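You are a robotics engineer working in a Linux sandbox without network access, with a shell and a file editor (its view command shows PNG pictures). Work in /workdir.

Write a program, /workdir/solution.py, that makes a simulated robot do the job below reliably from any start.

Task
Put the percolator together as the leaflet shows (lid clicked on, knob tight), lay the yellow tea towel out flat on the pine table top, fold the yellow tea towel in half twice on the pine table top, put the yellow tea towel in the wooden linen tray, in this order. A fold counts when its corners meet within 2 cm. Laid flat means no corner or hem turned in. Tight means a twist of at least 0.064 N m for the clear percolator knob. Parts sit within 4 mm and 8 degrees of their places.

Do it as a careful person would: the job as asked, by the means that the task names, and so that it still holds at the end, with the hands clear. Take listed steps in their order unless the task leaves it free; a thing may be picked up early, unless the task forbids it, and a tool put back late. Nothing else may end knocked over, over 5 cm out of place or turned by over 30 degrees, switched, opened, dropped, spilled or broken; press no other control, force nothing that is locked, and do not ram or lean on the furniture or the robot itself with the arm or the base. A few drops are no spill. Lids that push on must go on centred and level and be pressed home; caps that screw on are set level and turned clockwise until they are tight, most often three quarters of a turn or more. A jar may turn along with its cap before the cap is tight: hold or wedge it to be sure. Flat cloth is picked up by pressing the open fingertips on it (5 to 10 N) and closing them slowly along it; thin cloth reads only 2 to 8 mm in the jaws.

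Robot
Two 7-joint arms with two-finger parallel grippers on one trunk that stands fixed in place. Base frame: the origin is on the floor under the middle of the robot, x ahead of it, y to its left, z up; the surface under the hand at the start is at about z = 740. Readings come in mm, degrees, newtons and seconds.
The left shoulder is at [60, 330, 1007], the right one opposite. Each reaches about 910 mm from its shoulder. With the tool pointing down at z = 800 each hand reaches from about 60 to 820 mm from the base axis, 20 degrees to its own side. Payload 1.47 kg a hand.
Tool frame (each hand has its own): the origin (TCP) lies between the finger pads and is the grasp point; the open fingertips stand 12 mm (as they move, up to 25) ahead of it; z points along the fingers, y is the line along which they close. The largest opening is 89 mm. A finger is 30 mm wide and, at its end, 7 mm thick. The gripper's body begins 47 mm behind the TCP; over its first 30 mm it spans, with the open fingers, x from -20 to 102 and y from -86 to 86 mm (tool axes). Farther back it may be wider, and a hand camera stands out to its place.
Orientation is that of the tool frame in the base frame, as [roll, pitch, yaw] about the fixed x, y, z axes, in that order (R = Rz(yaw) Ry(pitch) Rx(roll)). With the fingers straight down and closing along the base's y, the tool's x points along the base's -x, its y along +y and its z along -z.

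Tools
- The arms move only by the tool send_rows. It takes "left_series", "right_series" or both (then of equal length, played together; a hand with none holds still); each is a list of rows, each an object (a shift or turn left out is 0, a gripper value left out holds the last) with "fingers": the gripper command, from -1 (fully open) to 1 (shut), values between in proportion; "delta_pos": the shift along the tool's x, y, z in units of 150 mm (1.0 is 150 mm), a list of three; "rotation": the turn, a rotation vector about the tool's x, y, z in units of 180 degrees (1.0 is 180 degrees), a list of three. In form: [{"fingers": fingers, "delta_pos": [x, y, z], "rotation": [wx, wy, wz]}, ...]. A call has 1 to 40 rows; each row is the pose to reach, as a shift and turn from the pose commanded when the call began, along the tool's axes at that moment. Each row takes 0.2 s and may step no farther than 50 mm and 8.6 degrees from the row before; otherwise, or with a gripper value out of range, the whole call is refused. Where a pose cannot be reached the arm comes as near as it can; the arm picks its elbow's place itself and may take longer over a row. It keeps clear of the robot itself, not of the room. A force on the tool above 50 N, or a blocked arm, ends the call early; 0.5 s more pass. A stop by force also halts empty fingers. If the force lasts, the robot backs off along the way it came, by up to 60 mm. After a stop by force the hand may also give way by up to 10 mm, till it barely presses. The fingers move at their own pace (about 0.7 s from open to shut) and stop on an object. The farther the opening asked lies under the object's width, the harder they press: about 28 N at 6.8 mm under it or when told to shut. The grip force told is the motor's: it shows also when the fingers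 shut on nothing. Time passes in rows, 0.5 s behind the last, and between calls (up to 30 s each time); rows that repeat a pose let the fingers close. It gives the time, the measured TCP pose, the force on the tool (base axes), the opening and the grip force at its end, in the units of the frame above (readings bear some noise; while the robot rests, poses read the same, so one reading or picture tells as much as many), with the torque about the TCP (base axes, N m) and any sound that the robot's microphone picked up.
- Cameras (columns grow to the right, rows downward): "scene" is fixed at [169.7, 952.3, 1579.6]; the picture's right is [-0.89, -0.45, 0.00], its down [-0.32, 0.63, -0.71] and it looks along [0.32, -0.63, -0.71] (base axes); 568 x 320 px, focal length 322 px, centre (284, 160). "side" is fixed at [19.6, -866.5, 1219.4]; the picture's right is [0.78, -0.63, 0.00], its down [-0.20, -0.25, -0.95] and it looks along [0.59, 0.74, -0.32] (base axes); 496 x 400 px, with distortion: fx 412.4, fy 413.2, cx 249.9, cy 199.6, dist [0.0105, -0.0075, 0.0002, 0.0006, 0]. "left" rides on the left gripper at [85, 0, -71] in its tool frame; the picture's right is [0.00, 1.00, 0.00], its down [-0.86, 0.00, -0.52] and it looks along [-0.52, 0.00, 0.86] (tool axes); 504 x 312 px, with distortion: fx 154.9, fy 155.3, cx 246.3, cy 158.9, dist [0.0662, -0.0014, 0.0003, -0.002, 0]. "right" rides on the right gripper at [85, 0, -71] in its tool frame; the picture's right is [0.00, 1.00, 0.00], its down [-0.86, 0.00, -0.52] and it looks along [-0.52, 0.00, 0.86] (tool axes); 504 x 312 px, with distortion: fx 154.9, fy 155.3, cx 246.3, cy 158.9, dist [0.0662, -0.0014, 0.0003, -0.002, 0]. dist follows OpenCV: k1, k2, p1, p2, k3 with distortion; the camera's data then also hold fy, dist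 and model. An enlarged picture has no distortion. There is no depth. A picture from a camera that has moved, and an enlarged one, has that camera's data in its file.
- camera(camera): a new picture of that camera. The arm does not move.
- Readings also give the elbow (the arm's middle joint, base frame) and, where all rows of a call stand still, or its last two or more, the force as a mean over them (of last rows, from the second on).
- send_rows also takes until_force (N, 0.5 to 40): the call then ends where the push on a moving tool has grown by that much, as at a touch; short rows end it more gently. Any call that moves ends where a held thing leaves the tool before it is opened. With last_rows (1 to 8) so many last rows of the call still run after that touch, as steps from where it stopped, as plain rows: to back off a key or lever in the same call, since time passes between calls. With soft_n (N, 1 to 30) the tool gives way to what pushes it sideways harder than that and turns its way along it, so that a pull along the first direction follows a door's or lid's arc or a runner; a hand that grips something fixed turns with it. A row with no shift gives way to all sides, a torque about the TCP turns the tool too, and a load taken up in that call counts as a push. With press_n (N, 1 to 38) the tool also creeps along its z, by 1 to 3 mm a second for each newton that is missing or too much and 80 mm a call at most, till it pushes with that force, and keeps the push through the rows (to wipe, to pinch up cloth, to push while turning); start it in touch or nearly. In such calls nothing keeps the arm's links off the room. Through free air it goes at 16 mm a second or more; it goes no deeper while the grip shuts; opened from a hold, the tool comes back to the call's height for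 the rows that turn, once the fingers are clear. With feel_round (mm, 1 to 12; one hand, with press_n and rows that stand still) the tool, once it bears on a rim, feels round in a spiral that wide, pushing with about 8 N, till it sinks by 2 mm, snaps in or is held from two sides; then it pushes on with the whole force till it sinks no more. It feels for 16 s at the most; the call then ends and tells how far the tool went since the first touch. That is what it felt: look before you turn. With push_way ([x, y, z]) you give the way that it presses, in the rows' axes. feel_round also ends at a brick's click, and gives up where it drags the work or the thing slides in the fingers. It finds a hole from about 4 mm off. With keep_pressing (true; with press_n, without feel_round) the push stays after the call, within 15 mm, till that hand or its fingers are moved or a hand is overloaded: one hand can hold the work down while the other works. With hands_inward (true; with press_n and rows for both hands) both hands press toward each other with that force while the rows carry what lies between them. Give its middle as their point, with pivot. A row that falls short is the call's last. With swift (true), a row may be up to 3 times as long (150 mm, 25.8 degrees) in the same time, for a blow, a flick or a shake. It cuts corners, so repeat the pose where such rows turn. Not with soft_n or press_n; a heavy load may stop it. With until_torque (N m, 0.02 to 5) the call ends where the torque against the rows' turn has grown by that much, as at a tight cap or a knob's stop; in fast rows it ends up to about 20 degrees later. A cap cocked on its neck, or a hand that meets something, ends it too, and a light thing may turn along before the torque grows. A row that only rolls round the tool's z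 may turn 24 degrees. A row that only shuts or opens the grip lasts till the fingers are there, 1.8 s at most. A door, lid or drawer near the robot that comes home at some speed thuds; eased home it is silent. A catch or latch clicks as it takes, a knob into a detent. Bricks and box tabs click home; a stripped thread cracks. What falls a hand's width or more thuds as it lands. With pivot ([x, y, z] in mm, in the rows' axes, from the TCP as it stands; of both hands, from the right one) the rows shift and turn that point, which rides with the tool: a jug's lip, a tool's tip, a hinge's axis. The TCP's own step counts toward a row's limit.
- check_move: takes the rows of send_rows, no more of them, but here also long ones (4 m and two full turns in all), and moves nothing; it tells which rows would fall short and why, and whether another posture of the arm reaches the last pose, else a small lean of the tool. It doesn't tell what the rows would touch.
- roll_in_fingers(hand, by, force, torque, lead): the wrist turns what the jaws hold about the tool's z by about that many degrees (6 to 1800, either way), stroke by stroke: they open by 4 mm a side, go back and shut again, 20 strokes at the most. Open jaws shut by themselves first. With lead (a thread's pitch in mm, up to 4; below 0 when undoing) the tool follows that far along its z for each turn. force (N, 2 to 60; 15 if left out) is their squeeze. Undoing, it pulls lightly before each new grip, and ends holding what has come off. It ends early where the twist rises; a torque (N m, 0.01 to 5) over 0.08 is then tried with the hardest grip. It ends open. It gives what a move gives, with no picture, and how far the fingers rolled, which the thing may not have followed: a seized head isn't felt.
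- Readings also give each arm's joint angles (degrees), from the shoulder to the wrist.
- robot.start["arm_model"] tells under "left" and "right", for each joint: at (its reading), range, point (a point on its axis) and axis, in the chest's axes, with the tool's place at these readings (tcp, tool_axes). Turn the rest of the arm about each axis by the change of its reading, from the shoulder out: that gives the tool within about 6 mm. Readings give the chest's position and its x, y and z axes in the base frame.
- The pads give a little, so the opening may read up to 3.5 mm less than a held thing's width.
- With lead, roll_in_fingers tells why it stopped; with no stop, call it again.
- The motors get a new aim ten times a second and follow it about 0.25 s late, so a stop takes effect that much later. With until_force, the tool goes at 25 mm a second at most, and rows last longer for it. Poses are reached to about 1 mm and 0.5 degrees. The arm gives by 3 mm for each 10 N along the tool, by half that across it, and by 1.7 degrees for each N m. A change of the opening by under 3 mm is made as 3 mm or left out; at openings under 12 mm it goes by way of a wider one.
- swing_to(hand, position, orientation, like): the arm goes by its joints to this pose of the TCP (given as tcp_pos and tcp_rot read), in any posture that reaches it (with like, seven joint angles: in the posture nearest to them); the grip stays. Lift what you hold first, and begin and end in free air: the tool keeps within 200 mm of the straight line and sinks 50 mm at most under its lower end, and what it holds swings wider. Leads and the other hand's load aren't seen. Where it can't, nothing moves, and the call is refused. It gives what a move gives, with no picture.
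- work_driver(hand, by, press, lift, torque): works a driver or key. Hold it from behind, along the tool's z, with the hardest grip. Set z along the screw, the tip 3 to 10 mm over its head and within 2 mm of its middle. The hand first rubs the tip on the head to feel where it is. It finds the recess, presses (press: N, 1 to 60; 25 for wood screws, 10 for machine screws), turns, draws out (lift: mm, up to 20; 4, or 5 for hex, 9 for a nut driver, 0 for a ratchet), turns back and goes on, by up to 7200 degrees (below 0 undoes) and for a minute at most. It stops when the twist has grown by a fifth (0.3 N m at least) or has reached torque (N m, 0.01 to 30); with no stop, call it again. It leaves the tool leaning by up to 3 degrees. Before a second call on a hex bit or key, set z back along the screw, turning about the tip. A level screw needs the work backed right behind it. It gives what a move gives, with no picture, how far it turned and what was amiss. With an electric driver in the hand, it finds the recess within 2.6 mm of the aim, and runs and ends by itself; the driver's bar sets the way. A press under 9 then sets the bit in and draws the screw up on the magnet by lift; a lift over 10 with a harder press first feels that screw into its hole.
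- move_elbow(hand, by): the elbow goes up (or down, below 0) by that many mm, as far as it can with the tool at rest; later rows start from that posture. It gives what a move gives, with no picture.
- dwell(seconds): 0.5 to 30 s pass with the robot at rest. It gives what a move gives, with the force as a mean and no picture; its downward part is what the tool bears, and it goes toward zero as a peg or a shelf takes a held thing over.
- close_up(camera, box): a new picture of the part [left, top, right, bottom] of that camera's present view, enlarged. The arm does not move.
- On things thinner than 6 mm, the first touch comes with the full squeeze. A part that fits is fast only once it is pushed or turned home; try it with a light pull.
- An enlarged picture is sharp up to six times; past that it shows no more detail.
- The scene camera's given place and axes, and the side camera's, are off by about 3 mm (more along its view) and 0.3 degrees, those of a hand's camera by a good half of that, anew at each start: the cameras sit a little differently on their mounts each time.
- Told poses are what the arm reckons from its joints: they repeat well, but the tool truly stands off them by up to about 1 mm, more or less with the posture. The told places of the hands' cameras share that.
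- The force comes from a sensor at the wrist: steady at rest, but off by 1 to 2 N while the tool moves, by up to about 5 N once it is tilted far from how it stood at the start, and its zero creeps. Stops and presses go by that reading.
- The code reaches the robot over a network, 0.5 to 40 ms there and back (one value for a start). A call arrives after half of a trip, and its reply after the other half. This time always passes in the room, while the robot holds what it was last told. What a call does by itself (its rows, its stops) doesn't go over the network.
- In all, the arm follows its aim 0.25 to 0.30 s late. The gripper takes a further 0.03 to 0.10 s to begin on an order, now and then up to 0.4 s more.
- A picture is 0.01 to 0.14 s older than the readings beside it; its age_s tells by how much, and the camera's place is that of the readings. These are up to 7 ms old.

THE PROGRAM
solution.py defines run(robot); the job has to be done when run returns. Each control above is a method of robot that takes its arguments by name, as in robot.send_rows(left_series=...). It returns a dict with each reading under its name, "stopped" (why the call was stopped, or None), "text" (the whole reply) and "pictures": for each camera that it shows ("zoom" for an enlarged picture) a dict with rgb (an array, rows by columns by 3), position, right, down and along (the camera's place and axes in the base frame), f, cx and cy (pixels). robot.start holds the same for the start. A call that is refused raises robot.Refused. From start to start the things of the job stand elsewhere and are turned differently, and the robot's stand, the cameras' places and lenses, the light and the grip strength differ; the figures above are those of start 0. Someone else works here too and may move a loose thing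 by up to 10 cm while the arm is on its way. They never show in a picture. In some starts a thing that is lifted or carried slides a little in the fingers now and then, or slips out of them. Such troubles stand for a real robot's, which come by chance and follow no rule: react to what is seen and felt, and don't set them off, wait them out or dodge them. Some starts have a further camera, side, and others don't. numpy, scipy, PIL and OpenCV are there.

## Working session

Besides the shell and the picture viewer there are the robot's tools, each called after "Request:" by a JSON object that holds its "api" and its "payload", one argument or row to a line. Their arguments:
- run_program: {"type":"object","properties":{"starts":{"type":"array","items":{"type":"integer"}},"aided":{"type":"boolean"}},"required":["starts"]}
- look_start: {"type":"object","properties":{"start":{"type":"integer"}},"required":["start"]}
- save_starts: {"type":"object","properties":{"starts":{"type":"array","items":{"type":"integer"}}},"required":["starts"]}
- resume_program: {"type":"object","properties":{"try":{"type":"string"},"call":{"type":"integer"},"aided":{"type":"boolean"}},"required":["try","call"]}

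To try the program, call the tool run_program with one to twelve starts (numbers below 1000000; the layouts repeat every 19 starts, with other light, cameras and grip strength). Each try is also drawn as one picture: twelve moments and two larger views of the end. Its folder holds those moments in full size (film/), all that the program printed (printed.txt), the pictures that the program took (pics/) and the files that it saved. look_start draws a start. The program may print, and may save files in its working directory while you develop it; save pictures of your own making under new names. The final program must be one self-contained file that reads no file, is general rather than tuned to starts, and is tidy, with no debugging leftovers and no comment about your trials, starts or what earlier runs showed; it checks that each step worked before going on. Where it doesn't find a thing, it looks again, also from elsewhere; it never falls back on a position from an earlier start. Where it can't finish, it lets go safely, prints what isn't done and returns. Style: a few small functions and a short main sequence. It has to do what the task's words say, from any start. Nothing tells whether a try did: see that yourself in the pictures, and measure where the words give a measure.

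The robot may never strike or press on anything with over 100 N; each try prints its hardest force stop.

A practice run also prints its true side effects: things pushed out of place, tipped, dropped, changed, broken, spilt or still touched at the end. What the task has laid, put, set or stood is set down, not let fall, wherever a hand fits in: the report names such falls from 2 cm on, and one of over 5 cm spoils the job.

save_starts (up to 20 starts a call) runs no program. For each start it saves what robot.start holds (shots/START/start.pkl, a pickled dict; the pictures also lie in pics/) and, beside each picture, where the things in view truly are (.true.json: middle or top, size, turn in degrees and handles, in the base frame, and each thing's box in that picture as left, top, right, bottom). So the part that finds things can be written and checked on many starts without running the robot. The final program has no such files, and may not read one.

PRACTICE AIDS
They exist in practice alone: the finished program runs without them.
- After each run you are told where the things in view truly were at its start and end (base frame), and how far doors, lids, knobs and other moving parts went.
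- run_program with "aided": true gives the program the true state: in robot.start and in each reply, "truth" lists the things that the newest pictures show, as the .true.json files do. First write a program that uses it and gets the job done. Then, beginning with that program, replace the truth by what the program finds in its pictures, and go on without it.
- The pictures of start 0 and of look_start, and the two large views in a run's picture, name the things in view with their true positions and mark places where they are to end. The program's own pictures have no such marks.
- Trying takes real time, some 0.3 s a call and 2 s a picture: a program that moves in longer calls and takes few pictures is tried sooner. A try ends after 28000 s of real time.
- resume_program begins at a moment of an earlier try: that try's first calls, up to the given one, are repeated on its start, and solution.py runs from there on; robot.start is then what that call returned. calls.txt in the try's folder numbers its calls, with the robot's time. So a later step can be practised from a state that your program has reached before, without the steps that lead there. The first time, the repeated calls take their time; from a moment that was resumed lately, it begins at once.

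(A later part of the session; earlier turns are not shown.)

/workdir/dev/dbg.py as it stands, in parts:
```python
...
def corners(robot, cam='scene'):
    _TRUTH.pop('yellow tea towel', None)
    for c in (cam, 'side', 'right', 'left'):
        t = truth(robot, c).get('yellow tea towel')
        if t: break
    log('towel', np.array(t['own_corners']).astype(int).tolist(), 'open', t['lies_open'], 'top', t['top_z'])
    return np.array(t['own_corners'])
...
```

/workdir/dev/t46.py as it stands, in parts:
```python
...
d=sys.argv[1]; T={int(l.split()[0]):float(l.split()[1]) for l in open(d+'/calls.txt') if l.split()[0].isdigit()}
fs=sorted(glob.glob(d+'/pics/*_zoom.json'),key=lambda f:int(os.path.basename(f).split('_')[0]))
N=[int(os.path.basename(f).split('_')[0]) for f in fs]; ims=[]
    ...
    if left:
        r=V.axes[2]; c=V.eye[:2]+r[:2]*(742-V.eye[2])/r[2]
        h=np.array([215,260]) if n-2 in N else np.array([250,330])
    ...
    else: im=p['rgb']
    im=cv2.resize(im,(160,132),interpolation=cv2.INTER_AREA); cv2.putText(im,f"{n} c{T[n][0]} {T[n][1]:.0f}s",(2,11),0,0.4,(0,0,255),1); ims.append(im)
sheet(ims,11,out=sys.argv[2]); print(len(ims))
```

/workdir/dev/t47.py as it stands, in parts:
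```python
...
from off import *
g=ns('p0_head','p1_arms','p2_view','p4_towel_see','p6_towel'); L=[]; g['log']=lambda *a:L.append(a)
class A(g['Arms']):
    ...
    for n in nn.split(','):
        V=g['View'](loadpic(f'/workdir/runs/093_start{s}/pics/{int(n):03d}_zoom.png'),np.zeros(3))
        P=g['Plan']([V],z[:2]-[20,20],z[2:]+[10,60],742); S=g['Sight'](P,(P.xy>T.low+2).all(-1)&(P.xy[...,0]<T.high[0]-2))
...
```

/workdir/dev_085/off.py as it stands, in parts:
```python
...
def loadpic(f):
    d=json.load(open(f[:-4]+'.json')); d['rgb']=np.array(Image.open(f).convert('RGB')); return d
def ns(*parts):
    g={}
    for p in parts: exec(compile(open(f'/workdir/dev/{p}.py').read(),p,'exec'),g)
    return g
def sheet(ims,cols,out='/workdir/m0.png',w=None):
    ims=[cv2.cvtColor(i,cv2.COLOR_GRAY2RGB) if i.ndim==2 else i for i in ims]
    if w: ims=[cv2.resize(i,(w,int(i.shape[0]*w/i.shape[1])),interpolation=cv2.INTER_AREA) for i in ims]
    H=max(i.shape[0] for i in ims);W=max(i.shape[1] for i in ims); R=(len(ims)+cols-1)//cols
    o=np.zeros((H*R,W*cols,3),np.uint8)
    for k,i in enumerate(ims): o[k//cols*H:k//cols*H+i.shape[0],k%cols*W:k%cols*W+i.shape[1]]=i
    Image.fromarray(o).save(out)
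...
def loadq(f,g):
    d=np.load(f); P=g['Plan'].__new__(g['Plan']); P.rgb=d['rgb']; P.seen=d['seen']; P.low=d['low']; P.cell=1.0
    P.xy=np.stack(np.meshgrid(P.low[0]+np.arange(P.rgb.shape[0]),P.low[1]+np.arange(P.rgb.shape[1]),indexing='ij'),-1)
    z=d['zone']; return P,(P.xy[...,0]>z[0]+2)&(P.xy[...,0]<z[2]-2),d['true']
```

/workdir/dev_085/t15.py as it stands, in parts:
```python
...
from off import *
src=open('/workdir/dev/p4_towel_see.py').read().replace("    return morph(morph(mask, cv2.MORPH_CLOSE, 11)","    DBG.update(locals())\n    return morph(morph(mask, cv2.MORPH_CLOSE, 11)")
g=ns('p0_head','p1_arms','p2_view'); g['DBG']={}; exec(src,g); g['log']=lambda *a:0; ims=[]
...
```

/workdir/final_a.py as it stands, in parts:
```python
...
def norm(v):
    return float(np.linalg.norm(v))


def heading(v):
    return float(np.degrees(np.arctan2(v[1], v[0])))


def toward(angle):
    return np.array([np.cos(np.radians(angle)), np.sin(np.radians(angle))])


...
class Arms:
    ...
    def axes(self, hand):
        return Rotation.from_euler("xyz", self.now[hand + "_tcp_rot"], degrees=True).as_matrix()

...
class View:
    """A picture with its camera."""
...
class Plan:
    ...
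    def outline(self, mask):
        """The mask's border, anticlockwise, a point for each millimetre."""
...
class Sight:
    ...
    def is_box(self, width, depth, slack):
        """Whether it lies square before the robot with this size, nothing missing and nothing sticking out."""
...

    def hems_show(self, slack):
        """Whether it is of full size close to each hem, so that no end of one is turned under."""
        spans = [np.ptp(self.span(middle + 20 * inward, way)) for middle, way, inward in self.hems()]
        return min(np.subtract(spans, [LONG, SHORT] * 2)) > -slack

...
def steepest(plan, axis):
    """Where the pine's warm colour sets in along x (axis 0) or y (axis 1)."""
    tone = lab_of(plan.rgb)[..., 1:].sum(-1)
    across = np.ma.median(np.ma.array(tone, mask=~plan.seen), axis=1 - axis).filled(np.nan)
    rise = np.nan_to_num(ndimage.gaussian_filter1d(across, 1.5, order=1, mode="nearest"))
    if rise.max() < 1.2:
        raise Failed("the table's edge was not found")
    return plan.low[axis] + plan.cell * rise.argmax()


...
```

View /workdir/m0.png

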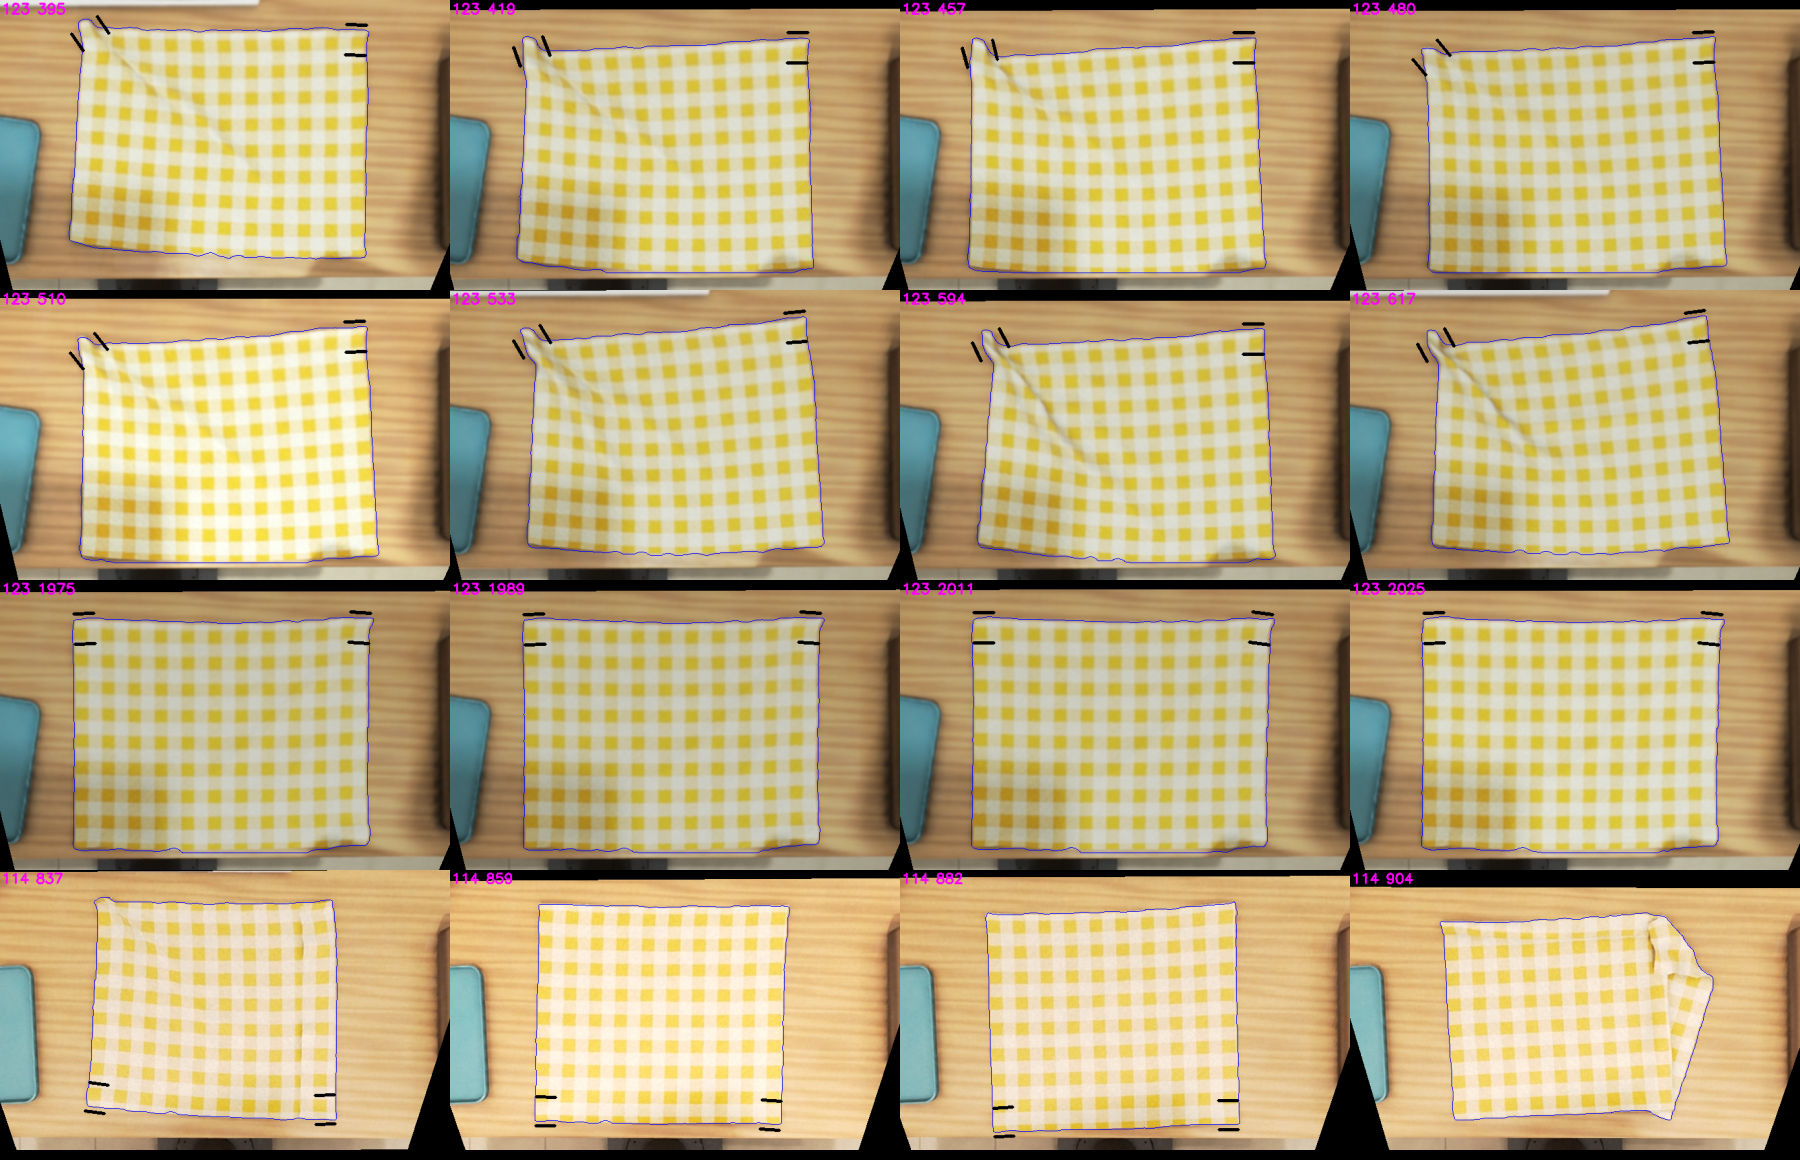

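```bash
cd /workdir; cat > dev/t48.py <<'E'
import sys,os,re; sys.path.insert(0,'/workdir/dev')
from off import *
g=ns('p0_head','p1_arms','p2_view','p4_towel_see'); L=[]; g['log']=lambda *a:L.append(a)
truth={114:13,115:18.6,116:16.6,118:21.7,119:14,120:15,121:8,122:11,123:18,124:11,125:16}
ims=[]
for s in truth:
    d=f'/workdir/runs/093_start{s}'; fs=sorted(glob.glob(d+'/pics/*_zoom.json'),key=lambda f:int(os.path.basename(f).split('_')[0]))
    fs=[f for f in fs if os.path.exists(f"{d}/pics/{int(os.path.basename(f).split('_')[0])-1:03d}_left.png")]
    V=g['View'](loadpic(fs[-1][:-5]+'.png'),np.zeros(3))
    r=np.r_[(V.size/2-V.centre)/V.focal,1]@V.axes; c=V.eye[:2]+r[:2]*(752-V.eye[2])/r[2]
    P=g['Plan']([V],np.floor(c-200),np.floor(c+200),752); S=g['Sight'](P,P.seen); m=np.floor(S.corners.mean(0))
    P=g['Plan']([V],m-175,m+175,752); S=g['Sight'](P,P.seen); L.clear(); S.is_box(217.5,172,12)
    print(s,truth[s],[np.round(x,0).tolist() if not isinstance(x,str) else x for x in L[0][4:]],S.missing.round())
    P2=g['Plan']([V],m-[110,135],m+[110,135],752,0.6); im=np.ascontiguousarray(P2.rgb[::-1,::-1]); cv2.putText(im,f'{s} {truth[s]}',(2,20),0,0.7,(255,0,255),2); ims.append(im)
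sheet(ims,4)
for f in sorted(glob.glob('/workdir/runs/0[89]*/log.txt')):
    if int(f.split('/')[3][:3])<83: continue
    T=open(f).read().split('\n')
    for i,l in enumerate(T):
        m=re.search(r'P end +<(\d+)> (.*?)\|',l+'|')
        if m:
            p=np.array([[float(v) for v in s.split(',')] for s in m.group(2).split()[:4]]); dd=np.linalg.norm(p[:,None]-p,axis=2).max(); dx=np.linalg.norm((p[:,None]-p)[...,:2],axis=2).max()
            b=[x for x in T[i:i+6] if ' box ' in x]
            if b: print(f.split('/')[3][:11],round(dd),round(dx),b[0].split('sizes')[1])
E
python3 dev/t48.py | (head -11; sort -k2 -n)
```

```text
114 13 [[6.0, -4.0, 2.0, -4.0], 'askew', 7, 'stray', 4.0, 'missing', 7.0] [2. 7. 1. 2.]
115 18.6 [[11.0, -8.0, -3.0, 0.0], 'askew', 9, 'stray', 8.0, 'missing', 12.0] [12.  2.  4.  9.]
116 16.6 [[9.0, -8.0, -5.0, -1.0], 'askew', 5, 'stray', 7.0, 'missing', 10.0] [10.  3.  3.  2.]
118 21.7 [[9.0, -4.0, 5.0, -1.0], 'askew', 2, 'stray', 8.0, 'missing', 11.0] [11.  4.  1.  1.]
119 14 [[7.0, -5.0, -7.0, -2.0], 'askew', 4, 'stray', 5.0, 'missing', 7.0] [7. 4. 4. 1.]
120 15 [[5.0, -1.0, -0.0, -11.0], 'askew', 3, 'stray', 6.0, 'missing', 9.0] [2. 9. 6. 7.]
121 8 [[8.0, -6.0, 2.0, -5.0], 'askew', 8, 'stray', 7.0, 'missing', 10.0] [ 4.  2.  6. 10.]
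122 11 [[7.0, -5.0, -4.0, -3.0], 'askew', 6, 'stray', 2.0, 'missing', 4.0] [4. 2. 3. 1.]
123 18 [[10.0, -2.0, 3.0, -3.0], 'askew', 1, 'stray', 5.0, 'missing', 8.0] [1. 8. 0. 2.]
124 11 [[8.0, -7.0, 3.0, -7.0], 'askew', 7, 'stray', 5.0, 'missing', 4.0] [3. 2. 0. 1.]
125 16 [[11.0, -10.0, -4.0, 8.0], 'askew', 3, 'stray', 7.0, 'missing', 10.0] [10.  4.  0.  2.]
```

View /workdir/m0.png

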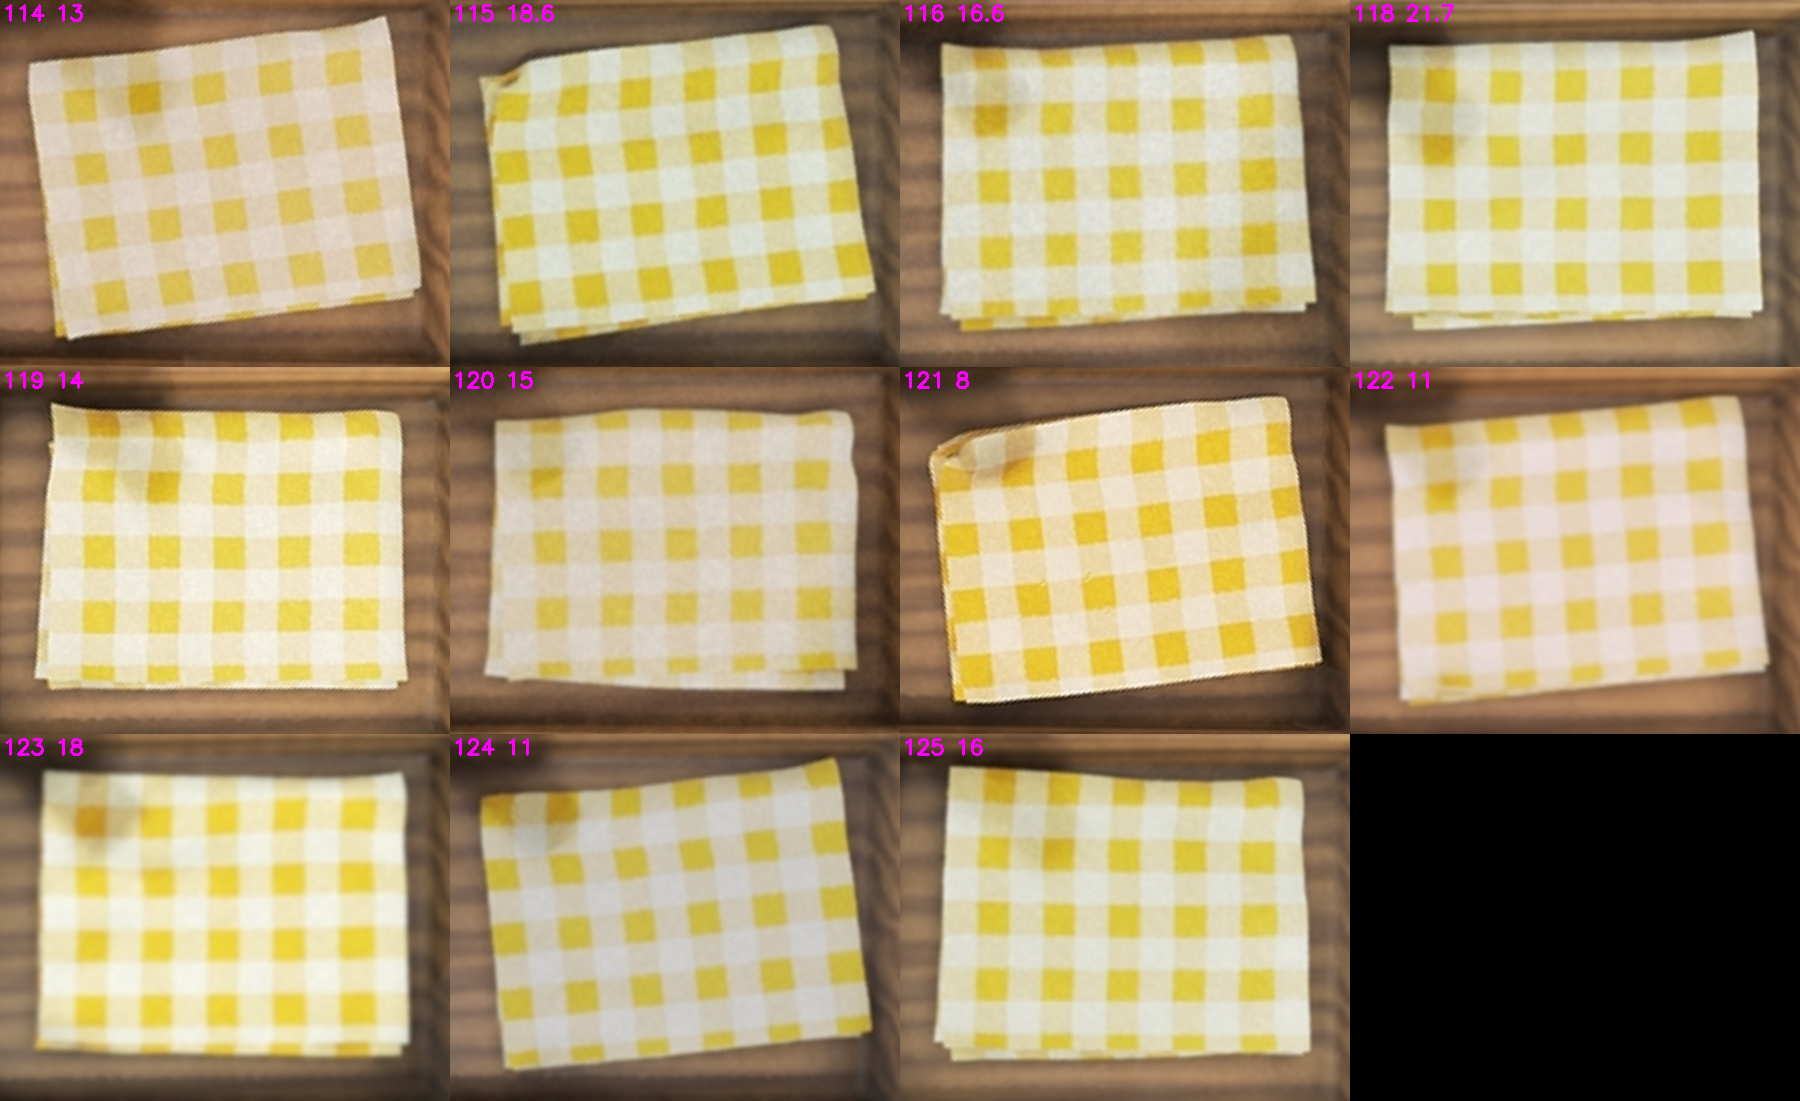

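```bash
cd /workdir; cat > dev/t49.py <<'E'
import glob,re,numpy as np,ast,sys,os
sys.path.insert(0,'/workdir/dev')
from off import *
g=ns('p0_head','p1_arms','p2_view','p4_towel_see'); g['log']=lambda *a:0
A={'patted':[],'end':[]}; R=[]
for f in sorted(glob.glob('/workdir/runs/0[89]*/log.txt')):
    if int(f.split('/')[3][:3])<83: continue
    L=open(f).read().split('\n'); last=None; idx=None
    for k,l in enumerate(L):
        m=re.search(r'true (\[\[.*\]\])',l)
        if m: last=np.array(ast.literal_eval(m.group(1)),float)
        if 'FOLD1' in l and last is not None:
            c=last; mid=c.mean(0); idx={('F' if p[0]>mid[0] else 'N')+('L' if p[1]>mid[1] else 'R'):i for i,p in enumerate(c)}
            if len(idx)<4: idx=None
        m=re.search(r'P (patted|end) +<(\d+)> (.*?)\|',l+'|')
        if m and idx:
            p=np.array([[float(v) for v in s.split(',')] for s in m.group(3).split()[:4]])[[idx[q] for q in('FL','NL','NR','FR')]]
            dd=np.linalg.norm(p[:,None]-p,axis=2).max()
            if dd<27: A[m.group(1)].append(p-p[0])
            if m.group(1)=='end':
                n=[re.search(r'LOOK(\d+)',x) for x in L[k:k+5]]; n=[x for x in n if x]
                q=glob.glob(os.path.dirname(f)+f'/q{int(n[0].group(1)):02d}_*.npz') if n else []
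                if q:
                    P,_,_=loadq(q[0],g); S=g['Sight'](P,P.seen); sd=np.roll(S.corners,-1,0)-S.corners
                    R.append((round(dd),f.split('/')[3][:11],(p-p[0])[1:].astype(int).tolist(),S.missing.round().tolist(),(np.linalg.norm(sd,axis=1)-[217.5,172]*2).round().tolist()))
for r in sorted(R): print(*r)
for k,v in A.items():
    v=np.array(v); print(k,len(v),v.mean(0)[1:].round(1).tolist(),v.std(0)[1:].round(1).tolist())
    for b in [(0,0),(-2,0),(-4,0),(0,-2),(0,-4),(-2,-2),(-3,-3),(2,0),(0,2)]:
        w=v.copy(); w[:,2:,:2]+=b; d=np.linalg.norm(w[:,:,None]-w[:,None],axis=3).max((1,2)); print('   ',b,d.mean().round(1),(d>18).mean().round(2),(d>20).mean().round(2))
E
python3 dev/t49.py
```

```text
9 083_start23 [[4, 2, 1], [4, 4, 2], [0, -4, 3]] [3.0, 5.0, 4.0, 2.0] [7.0, -4.0, 2.0, -8.0]
9 085_start51 [[6, 3, 4], [6, 3, 6], [-1, -2, 6]] [8.0, 3.0, 3.0, 2.0] [6.0, -5.0, -4.0, 1.0]
9 090_start58 [[2, 5, 1], [2, 2, 5], [-4, -1, 5]] [5.0, 4.0, 0.0, 1.0] [6.0, -7.0, 0.0, -2.0]
10 083_start22 [[1, 6, 1], [8, 4, 5], [3, 4, 6]] [4.0, 1.0, 1.0, 2.0] [6.0, -4.0, 3.0, 2.0]
10 084_start31 [[1, -4, 2], [1, 4, 4], [2, -4, 9]] [7.0, 3.0, 4.0, 4.0] [9.0, -6.0, -2.0, 3.0]
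10 084_start32 [[-1, 5, 2], [-2, 0, 3], [-7, -2, 6]] [5.0, 3.0, 0.0, 3.0] [5.0, -6.0, 2.0, 0.0]
10 085_start40 [[-2, 5, 2], [-5, -1, 2], [-8, -2, 6]] [3.0, 2.0, 1.0, 3.0] [2.0, -7.0, 4.0, 1.0]
10 085_start44 [[-2, -3, 1], [3, 5, 5], [1, -5, 6]] [5.0, 3.0, 4.0, 4.0] [5.0, -3.0, -1.0, -1.0]
10 085_start47 [[-2, 5, 2], [-3, -2, 4], [-8, -2, 6]] [3.0, 3.0, 2.0, 3.0] [3.0, -8.0, 4.0, 2.0]
11 084_start34 [[2, 5, 1], [-5, -1, 1], [-4, 1, 9]] [7.0, 5.0, 1.0, 2.0] [6.0, -5.0, 0.0, -2.0]
12 083_start25 [[-2, -1, 1], [0, -1, 8], [-1, -8, 9]] [2.0, 3.0, 3.0, 5.0] [1.0, -2.0, 1.0, -7.0]
13 083_start20 [[2, 11, 0], [4, 2, 3], [-2, 2, 8]] [2.0, 8.0, 6.0, 1.0] [8.0, 3.0, -3.0, -22.0]
13 083_start26 [[-1, 5, 2], [-3, -1, 2], [-4, 0, 12]] [4.0, 2.0, 1.0, 5.0] [5.0, -6.0, 1.0, -9.0]
13 084_start27 [[0, 13, 2], [-2, 6, 4], [-3, 6, 9]] [3.0, 8.0, 0.0, 2.0] [11.0, -4.0, 5.0, 0.0]
13 084_start36 [[-1, 6, 6], [-2, 2, 10], [-4, 3, 12]] [1.0, 3.0, 1.0, 4.0] [4.0, -6.0, 3.0, -3.0]
13 085_start48 [[-1, 7, 1], [-4, -2, 4], [-6, 1, 12]] [4.0, 5.0, 3.0, 4.0] [10.0, -4.0, 1.0, -5.0]
13 090_start59 [[6, 9, 1], [0, 4, 4], [-5, 4, 6]] [4.0, 4.0, 1.0, 0.0] [9.0, -6.0, 3.0, 2.0]
13 090_start67 [[-2, 8, 2], [-5, 3, 4], [-9, 2, 9]] [3.0, 5.0, 2.0, 4.0] [7.0, -7.0, 1.0, -3.0]
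13 090_start72 [[-1, -2, 2], [-4, -3, 5], [-6, -10, 6]] [6.0, 2.0, 2.0, 4.0] [4.0, -8.0, -3.0, 1.0]
13 090_start73 [[0, -1, 2], [2, 1, 2], [-3, -10, 6]] [6.0, 3.0, 3.0, 2.0] [3.0, -7.0, -1.0, 1.0]
14 084_start28 [[1, -4, 3], [-2, 0, 4], [-4, -6, 12]] [3.0, 3.0, 2.0, 3.0] [5.0, -8.0, -2.0, -2.0]
14 084_start30 [[-1, 6, 2], [-1, -5, 11], [1, -3, 13]] [1.0, 2.0, 0.0, 0.0] [4.0, -8.0, -1.0, -6.0]
15 084_start21 [[0, 5, 3], [0, -4, 12], [-2, -2, 15]] [3.0, 4.0, 2.0, 4.0] [4.0, -3.0, -0.0, -6.0]
15 084_start29 [[3, 8, 0], [-1, -1, 6], [2, 3, 14]] [4.0, 4.0, 1.0, 1.0] [7.0, -5.0, 2.0, -5.0]
15 084_start33 [[-1, 8, 1], [-3, -3, 4], [-4, -1, 12]] [6.0, 3.0, 2.0, 5.0] [6.0, -5.0, -1.0, -4.0]
15 090_start75 [[0, 8, 4], [-1, 5, 8], [1, 5, 14]] [1.0, 5.0, 1.0, 2.0] [4.0, -4.0, 6.0, -6.0]
16 084_start37 [[3, -6, 2], [9, 7, 9], [7, -5, 10]] [11.0, 1.0, 2.0, 14.0] [12.0, -9.0, 2.0, 5.0]
16 085_start55 [[-2, -4, 1], [1, 6, 1], [-7, -2, 12]] [8.0, 4.0, 9.0, 3.0] [11.0, -4.0, -1.0, 3.0]
16 090_start70 [[0, 1, 6], [-1, 1, 8], [1, -6, 15]] [2.0, 5.0, 3.0, 2.0] [2.0, -3.0, -2.0, -5.0]
17 083_start19 [[11, 11, 2], [15, 8, 3], [12, 6, 7]] [11.0, 4.0, 2.0, 3.0] [12.0, -6.0, -1.0, 5.0]
17 083_start20 [[-3, 1, 2], [-3, -4, 3], [-4, -11, 13]] [6.0, 4.0, 4.0, 4.0] [3.0, -6.0, 2.0, -1.0]
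17 085_start41 [[3, -1, 1], [-2, -16, 4], [6, -7, 13]] [3.0, 1.0, 4.0, 1.0] [-2.0, -5.0, 0.0, -6.0]
18 090_start74 [[-1, 6, 3], [-1, 4, 4], [4, 4, 17]] [2.0, 3.0, 1.0, 2.0] [4.0, -6.0, 5.0, -5.0]
19 090_start62 [[0, 1, 2], [14, 12, 5], [7, 0, 11]] [13.0, 9.0, 3.0, 5.0] [16.0, -4.0, -4.0, 7.0]
20 085_start42 [[2, 8, 0], [6, 12, 11], [5, 13, 14]] [5.0, 1.0, 2.0, 3.0] [7.0, -8.0, 6.0, -5.0]
20 090_start68 [[-15, 7, 0], [-20, -2, 3], [-18, -3, 8]] [6.0, 4.0, 4.0, 1.0] [7.0, 3.0, 1.0, -0.0]
21 084_start43 [[4, -1, 1], [7, 2, 4], [12, -3, 17]] [2.0, 4.0, 3.0, 6.0] [0.0, -9.0, -0.0, -2.0]
21 090_start62 [[0, 6, 0], [-2, 4, 3], [5, 6, 20]] [6.0, 3.0, 1.0, 5.0] [5.0, -7.0, 5.0, -2.0]
22 085_start41 [[5, -6, 11], [17, 11, 4], [13, 6, 9]] [13.0, 5.0, 1.0, 2.0] [13.0, -6.0, -6.0, 15.0]
23 085_start40 [[18, 15, 0], [16, 6, 2], [17, 11, 9]] [18.0, 1.0, 1.0, 1.0] [13.0, -13.0, -7.0, 14.0]
23 090_start60 [[-1, -2, 2], [-6, -6, 3], [-2, -15, 17]] [7.0, 3.0, 2.0, 4.0] [5.0, -7.0, -0.0, 2.0]
24 085_start46 [[2, 1, 1], [14, 10, 5], [15, -4, 18]] [10.0, 5.0, 3.0, 1.0] [11.0, -7.0, -3.0, 5.0]
25 085_start39 [[6, -1, 11], [18, 8, 11], [19, 1, 16]] [7.0, 2.0, 1.0, 8.0] [7.0, -10.0, -1.0, 14.0]
25 085_start42 [[2, -3, 2], [13, 14, 5], [18, 1, 18]] [13.0, 5.0, 7.0, 2.0] [12.0, -6.0, 1.0, 3.0]
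32 090_start57 [[9, 5, 0], [9, 10, 10], [24, -5, 21]] [6.0, 5.0, 3.0, 0.0] [8.0, -7.0, 0.0, -3.0]
39 085_start42 [[0, -2, 2], [14, 34, 1], [14, 29, 10]] [15.0, 2.0, 1.0, 4.0] [16.0, -5.0, 9.0, 7.0]
patted 58 [[0.8, 0.2, 2.0], [0.8, 0.6, 4.1], [-5.5, -1.6, 8.5]] [[2.2, 3.9, 1.2], [5.1, 5.0, 2.2], [5.4, 4.4, 4.3]]
    (0, 0) 13.9 0.17 0.09
    (-2, 0) 14.7 0.19 0.1
    (-4, 0) 15.7 0.21 0.14
    (0, -2) 14.3 0.17 0.1
    (0, -4) 14.9 0.19 0.12
    (-2, -2) 15.0 0.17 0.14
    (-3, -3) 15.8 0.19 0.16
    (2, 0) 13.4 0.14 0.1
    (0, 2) 13.9 0.14 0.12
end 44 [[1.0, 3.4, 2.2], [1.9, 2.2, 4.9], [0.8, -0.9, 10.8]] [[4.5, 5.1, 2.3], [7.4, 5.5, 2.8], [7.9, 5.6, 4.2]]
    (0, 0) 15.4 0.25 0.2
    (-2, 0) 15.6 0.25 0.18
    (-4, 0) 16.1 0.25 0.18
    (0, -2) 15.8 0.27 0.2
    (0, -4) 16.6 0.27 0.23
    (-2, -2) 16.0 0.27 0.18
    (-3, -3) 16.5 0.25 0.23
    (2, 0) 15.5 0.3 0.23
    (0, 2) 15.4 0.3 0.25
```

```bash
cd /workdir; python3 - <<'E'
p='dev/p4_towel_see.py'; s=open(p).read()
s=s.replace('''    def hems_show(self, slack):''','''    def notch(self):
        """How far apart the layers' corners show at the near left."""
        near = self.outline[np.linalg.norm(self.outline - self.corners[0], axis=1) < 35]
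        along = heading(self.corners[1] - self.corners[0])
        return norm(np.subtract(*(near[np.argmin(near @ toward(along + turn))] for turn in (15, 75))))

    def hems_show(self, slack):''')
open(p,'w').write(s)
p='dev/p7_room.py'; s=open(p).read()
s=s.replace('''    rise = np.nan_to_num(ndimage.gaussian_filter1d(across, 1.5, order=1, mode="nearest"))
''','''    pine = np.roll(across, -5) > 0.7 * np.nanpercentile(across, 90) + 0.3 * np.nanmin(across)
    rise = pine * np.nan_to_num(ndimage.gaussian_filter1d(across, 1.5, order=1, mode="nearest"))
''')
open(p,'w').write(s)
s=open('dev/t49.py').read().replace("S.missing.round().tolist(),(np.linalg.norm(sd,axis=1)-[217.5,172]*2).round().tolist()","round(S.missing[0],1),round(S.notch(),1)"); s=s[:s.index('for k,v in A.items')]; open('dev/t49b.py','w').write(s)
s=open('dev/t48.py').read().replace("S.missing.round())","S.missing[0].round(1),round(S.notch(),1))"); s=s[:s.index("for f in sorted(glob.glob('/workdir/runs/0[89]")]; open('dev/t48b.py','w').write(s)
E
python3 dev/t49b.py | awk '{print $1,$2,$(NF-1),$NF}' | paste - - - ; python3 dev/t48b.py | awk '{print $1,$2,$(NF-1),$NF}' | paste - - -
cat > dev/t50.py <<'E'
import sys,os; sys.path.insert(0,'/workdir/dev')
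from off import *
import final_a as S
g=ns('p0_head','p1_arms','p2_view','p7_room'); g['log']=lambda *a:0
rng=np.random.default_rng(0); out=[]
for d in sorted(glob.glob('/workdir/runs/0[789]*_start*')):
    if int(d.split('/')[3][:3])<78: continue
    for f in sorted(glob.glob(d+'/pics/*_zoom.json'),key=lambda f:int(os.path.basename(f).split('_')[0]))[:60]:
        j=json.load(open(f))
        if j['position'][2]>1215 and abs(j['position'][1])<12 and abs(j['position'][0]-329)<15:
            p=loadpic(f[:-5]+'.png'); r=[]
            for sh in ([0,0,0],[1,1,3],[0,0,4],[0,0,-4]):
                V=S.View(p,np.array(sh,float))
                for fn in (S.see_table,g['see_table']):
                    try: r.append(fn(V)[:2])
                    except Exception as e: r.append((0,0))
            r=np.array(r); out.append(r)
            if np.ptp(r,axis=0).max()>10: print(d[-12:],r[::2].tolist(),r[1::2].tolist())
            break
o=np.array(out); print(len(o),np.unique(o[:,1::2,0]),np.unique(o[:,1::2,1]))
E
time python3 dev/t50.py
```

```text
9 083_start23 2.7 8.4	9 085_start51 8.4 11.6	9 090_start58 4.8 13.6
10 083_start22 4.5 3.9	10 084_start31 6.7 5.7	10 084_start32 4.7 14.6
10 085_start40 3.4 13.4	10 085_start44 4.9 9.8	10 085_start47 2.7 12.5
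11 084_start34 7.3 10.7	12 083_start25 2.1 3.7	13 083_start20 2.4 11.5
13 083_start26 3.6 11.6	13 084_start27 3.0 13.5	13 084_start36 0.9 7.6
13 085_start48 3.5 12.6	13 090_start59 4.5 5.7	13 090_start67 2.9 12.7
13 090_start72 6.3 9.6	13 090_start73 6.5 12.7	14 084_start28 2.8 7.7
14 084_start30 0.6 4.8	15 084_start21 3.2 4.7	15 084_start29 3.8 9.6
15 084_start33 5.8 13.6	15 090_start75 1.5 4.8	16 084_start37 10.7 15.7
16 085_start55 7.8 12.7	16 090_start70 1.7 4.7	17 083_start19 10.9 19.4
17 083_start20 5.7 15.5	17 085_start41 3.2 5.8	18 090_start74 1.6 3.8
19 090_start62 12.7 20.4	20 085_start42 5.1 11.7	20 090_start68 6.0 5.7
21 084_start43 1.9 5.7	21 090_start62 5.5 9.6	22 085_start41 13.2 25.1
23 085_start40 17.7 26.6	23 090_start60 7.0 14.6	24 085_start46 9.8 21.7
25 085_start39 6.8 21.7	25 085_start42 12.6 22.3	32 090_start57 5.9 18.5
39 085_start42 14.9 38.2		
114 13 2.4 5.8	115 18.6 11.7 21.4	116 16.6 10.5 22.1
118 21.7 10.6 23.6	119 14 7.0 12.7	120 15 2.3 4.7
121 8 4.4 5.8	122 11 3.9 11.7	123 18 1.2 5.8
124 11 3.5 6.8	125 16 10.3 17.6	
093_start117 [[260.0, -504.0], [182.0, -506.0], [180.0, -508.0], [260.0, -500.0]] [[260.0, -504.0], [260.0, -506.0], [260.0, -508.0], [260.0, -500.0]]
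98 [210. 212. 214. 216. 218. 220. 222. 236. 238. 240. 260. 262. 264. 266.
 268.] [-564. -562. -560. -558. -556. -554. -552. -550. -548. -546. -516. -514.
 -512. -510. -508. -506. -504. -502. -500. -498. -496. -494. -492. -464.
 -462. -460. -458. -456. -454. -452. -450. -448. -446. -444. -416. -414.
 -412. -410. -408. -406. -404. -402. -400. -398.]
real	0m17.473s
user	0m14.175s
sys	0m2.563s
```

```bash
cd /workdir; sed -n 900,950p runs/093_start123/calls.txt | awk '{printf "%s:%s:%s ",$1,$2,substr($4,1,5)}'; echo; python3 - <<'E'
p='dev/t46.py'; s=open(p).read()
s=s.replace("r=V.axes[2];","r=np.r_[(V.size/2-V.centre)/V.focal,1]@V.axes;").replace("(160,132)","(150,124)").replace("sheet(ims,11","sheet(ims,12")
open(p,'w').write(s)
E
for s in 115 124 118 121; do python3 dev/t46.py runs/093_start$s m$s.png; done; python3 -c "
from PIL import Image
I=[Image.open(f'm{s}.png') for s in (115,124,118,121)]; o=Image.new('RGB',(I[0].width,sum(i.height+6 for i in I)),(255,0,255)); y=0
for i in I: o.paste(i,(0,y)); y+=i.height+6
o.save('m0.png')"; rm m115.png m124.png m118.png m121.png
```

```text
900:1650.1:close 901:1650.5:camer 902:1650.5:close 903:1654.2:send_ 904:1655.0:swing 905:1660.5:swing 906:1666.1:swing 907:1668.3:send_ 908:1669.5:send_ 909:1670.7:send_ 910:1671.8:send_ 911:1674.4:send_ 912:1676.3:send_ 913:1677.7:send_ 914:1679.6:send_ 915:1680.4:send_ 916:1681.7:send_ 917:1687.1:send_ 918:1688.1:send_ 919:1689.2:send_ 920:1696.4:send_ 921:1698.4:swing 922:1699.5:send_ 923:1700.7:send_ 924:1707.9:send_ 925:1710.3:swing 926:1711.1:send_ 927:1712.3:send_ 928:1713.9:send_ 929:1714.6:swing 930:1715.4:send_ 931:1716.6:send_ 932:1718.2:send_ 933:1718.9:swing 934:1723.3:send_ 935:1723.3:camer 936:1723.4:close 937:1729.2:send_ 938:1731.4:send_ 939:1732.6:send_ 940:1739.0:send_ 941:1739.9:send_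 942:1741.3:send_ 943:1744.5:send_ 944:1744.5:camer 945:1744.5:close 946:1751.1:send_ 947:1751.9:swing 948:1755.5:send_ 949:1755.6:camer 950:1755.6:close 
51
48
39
27
```

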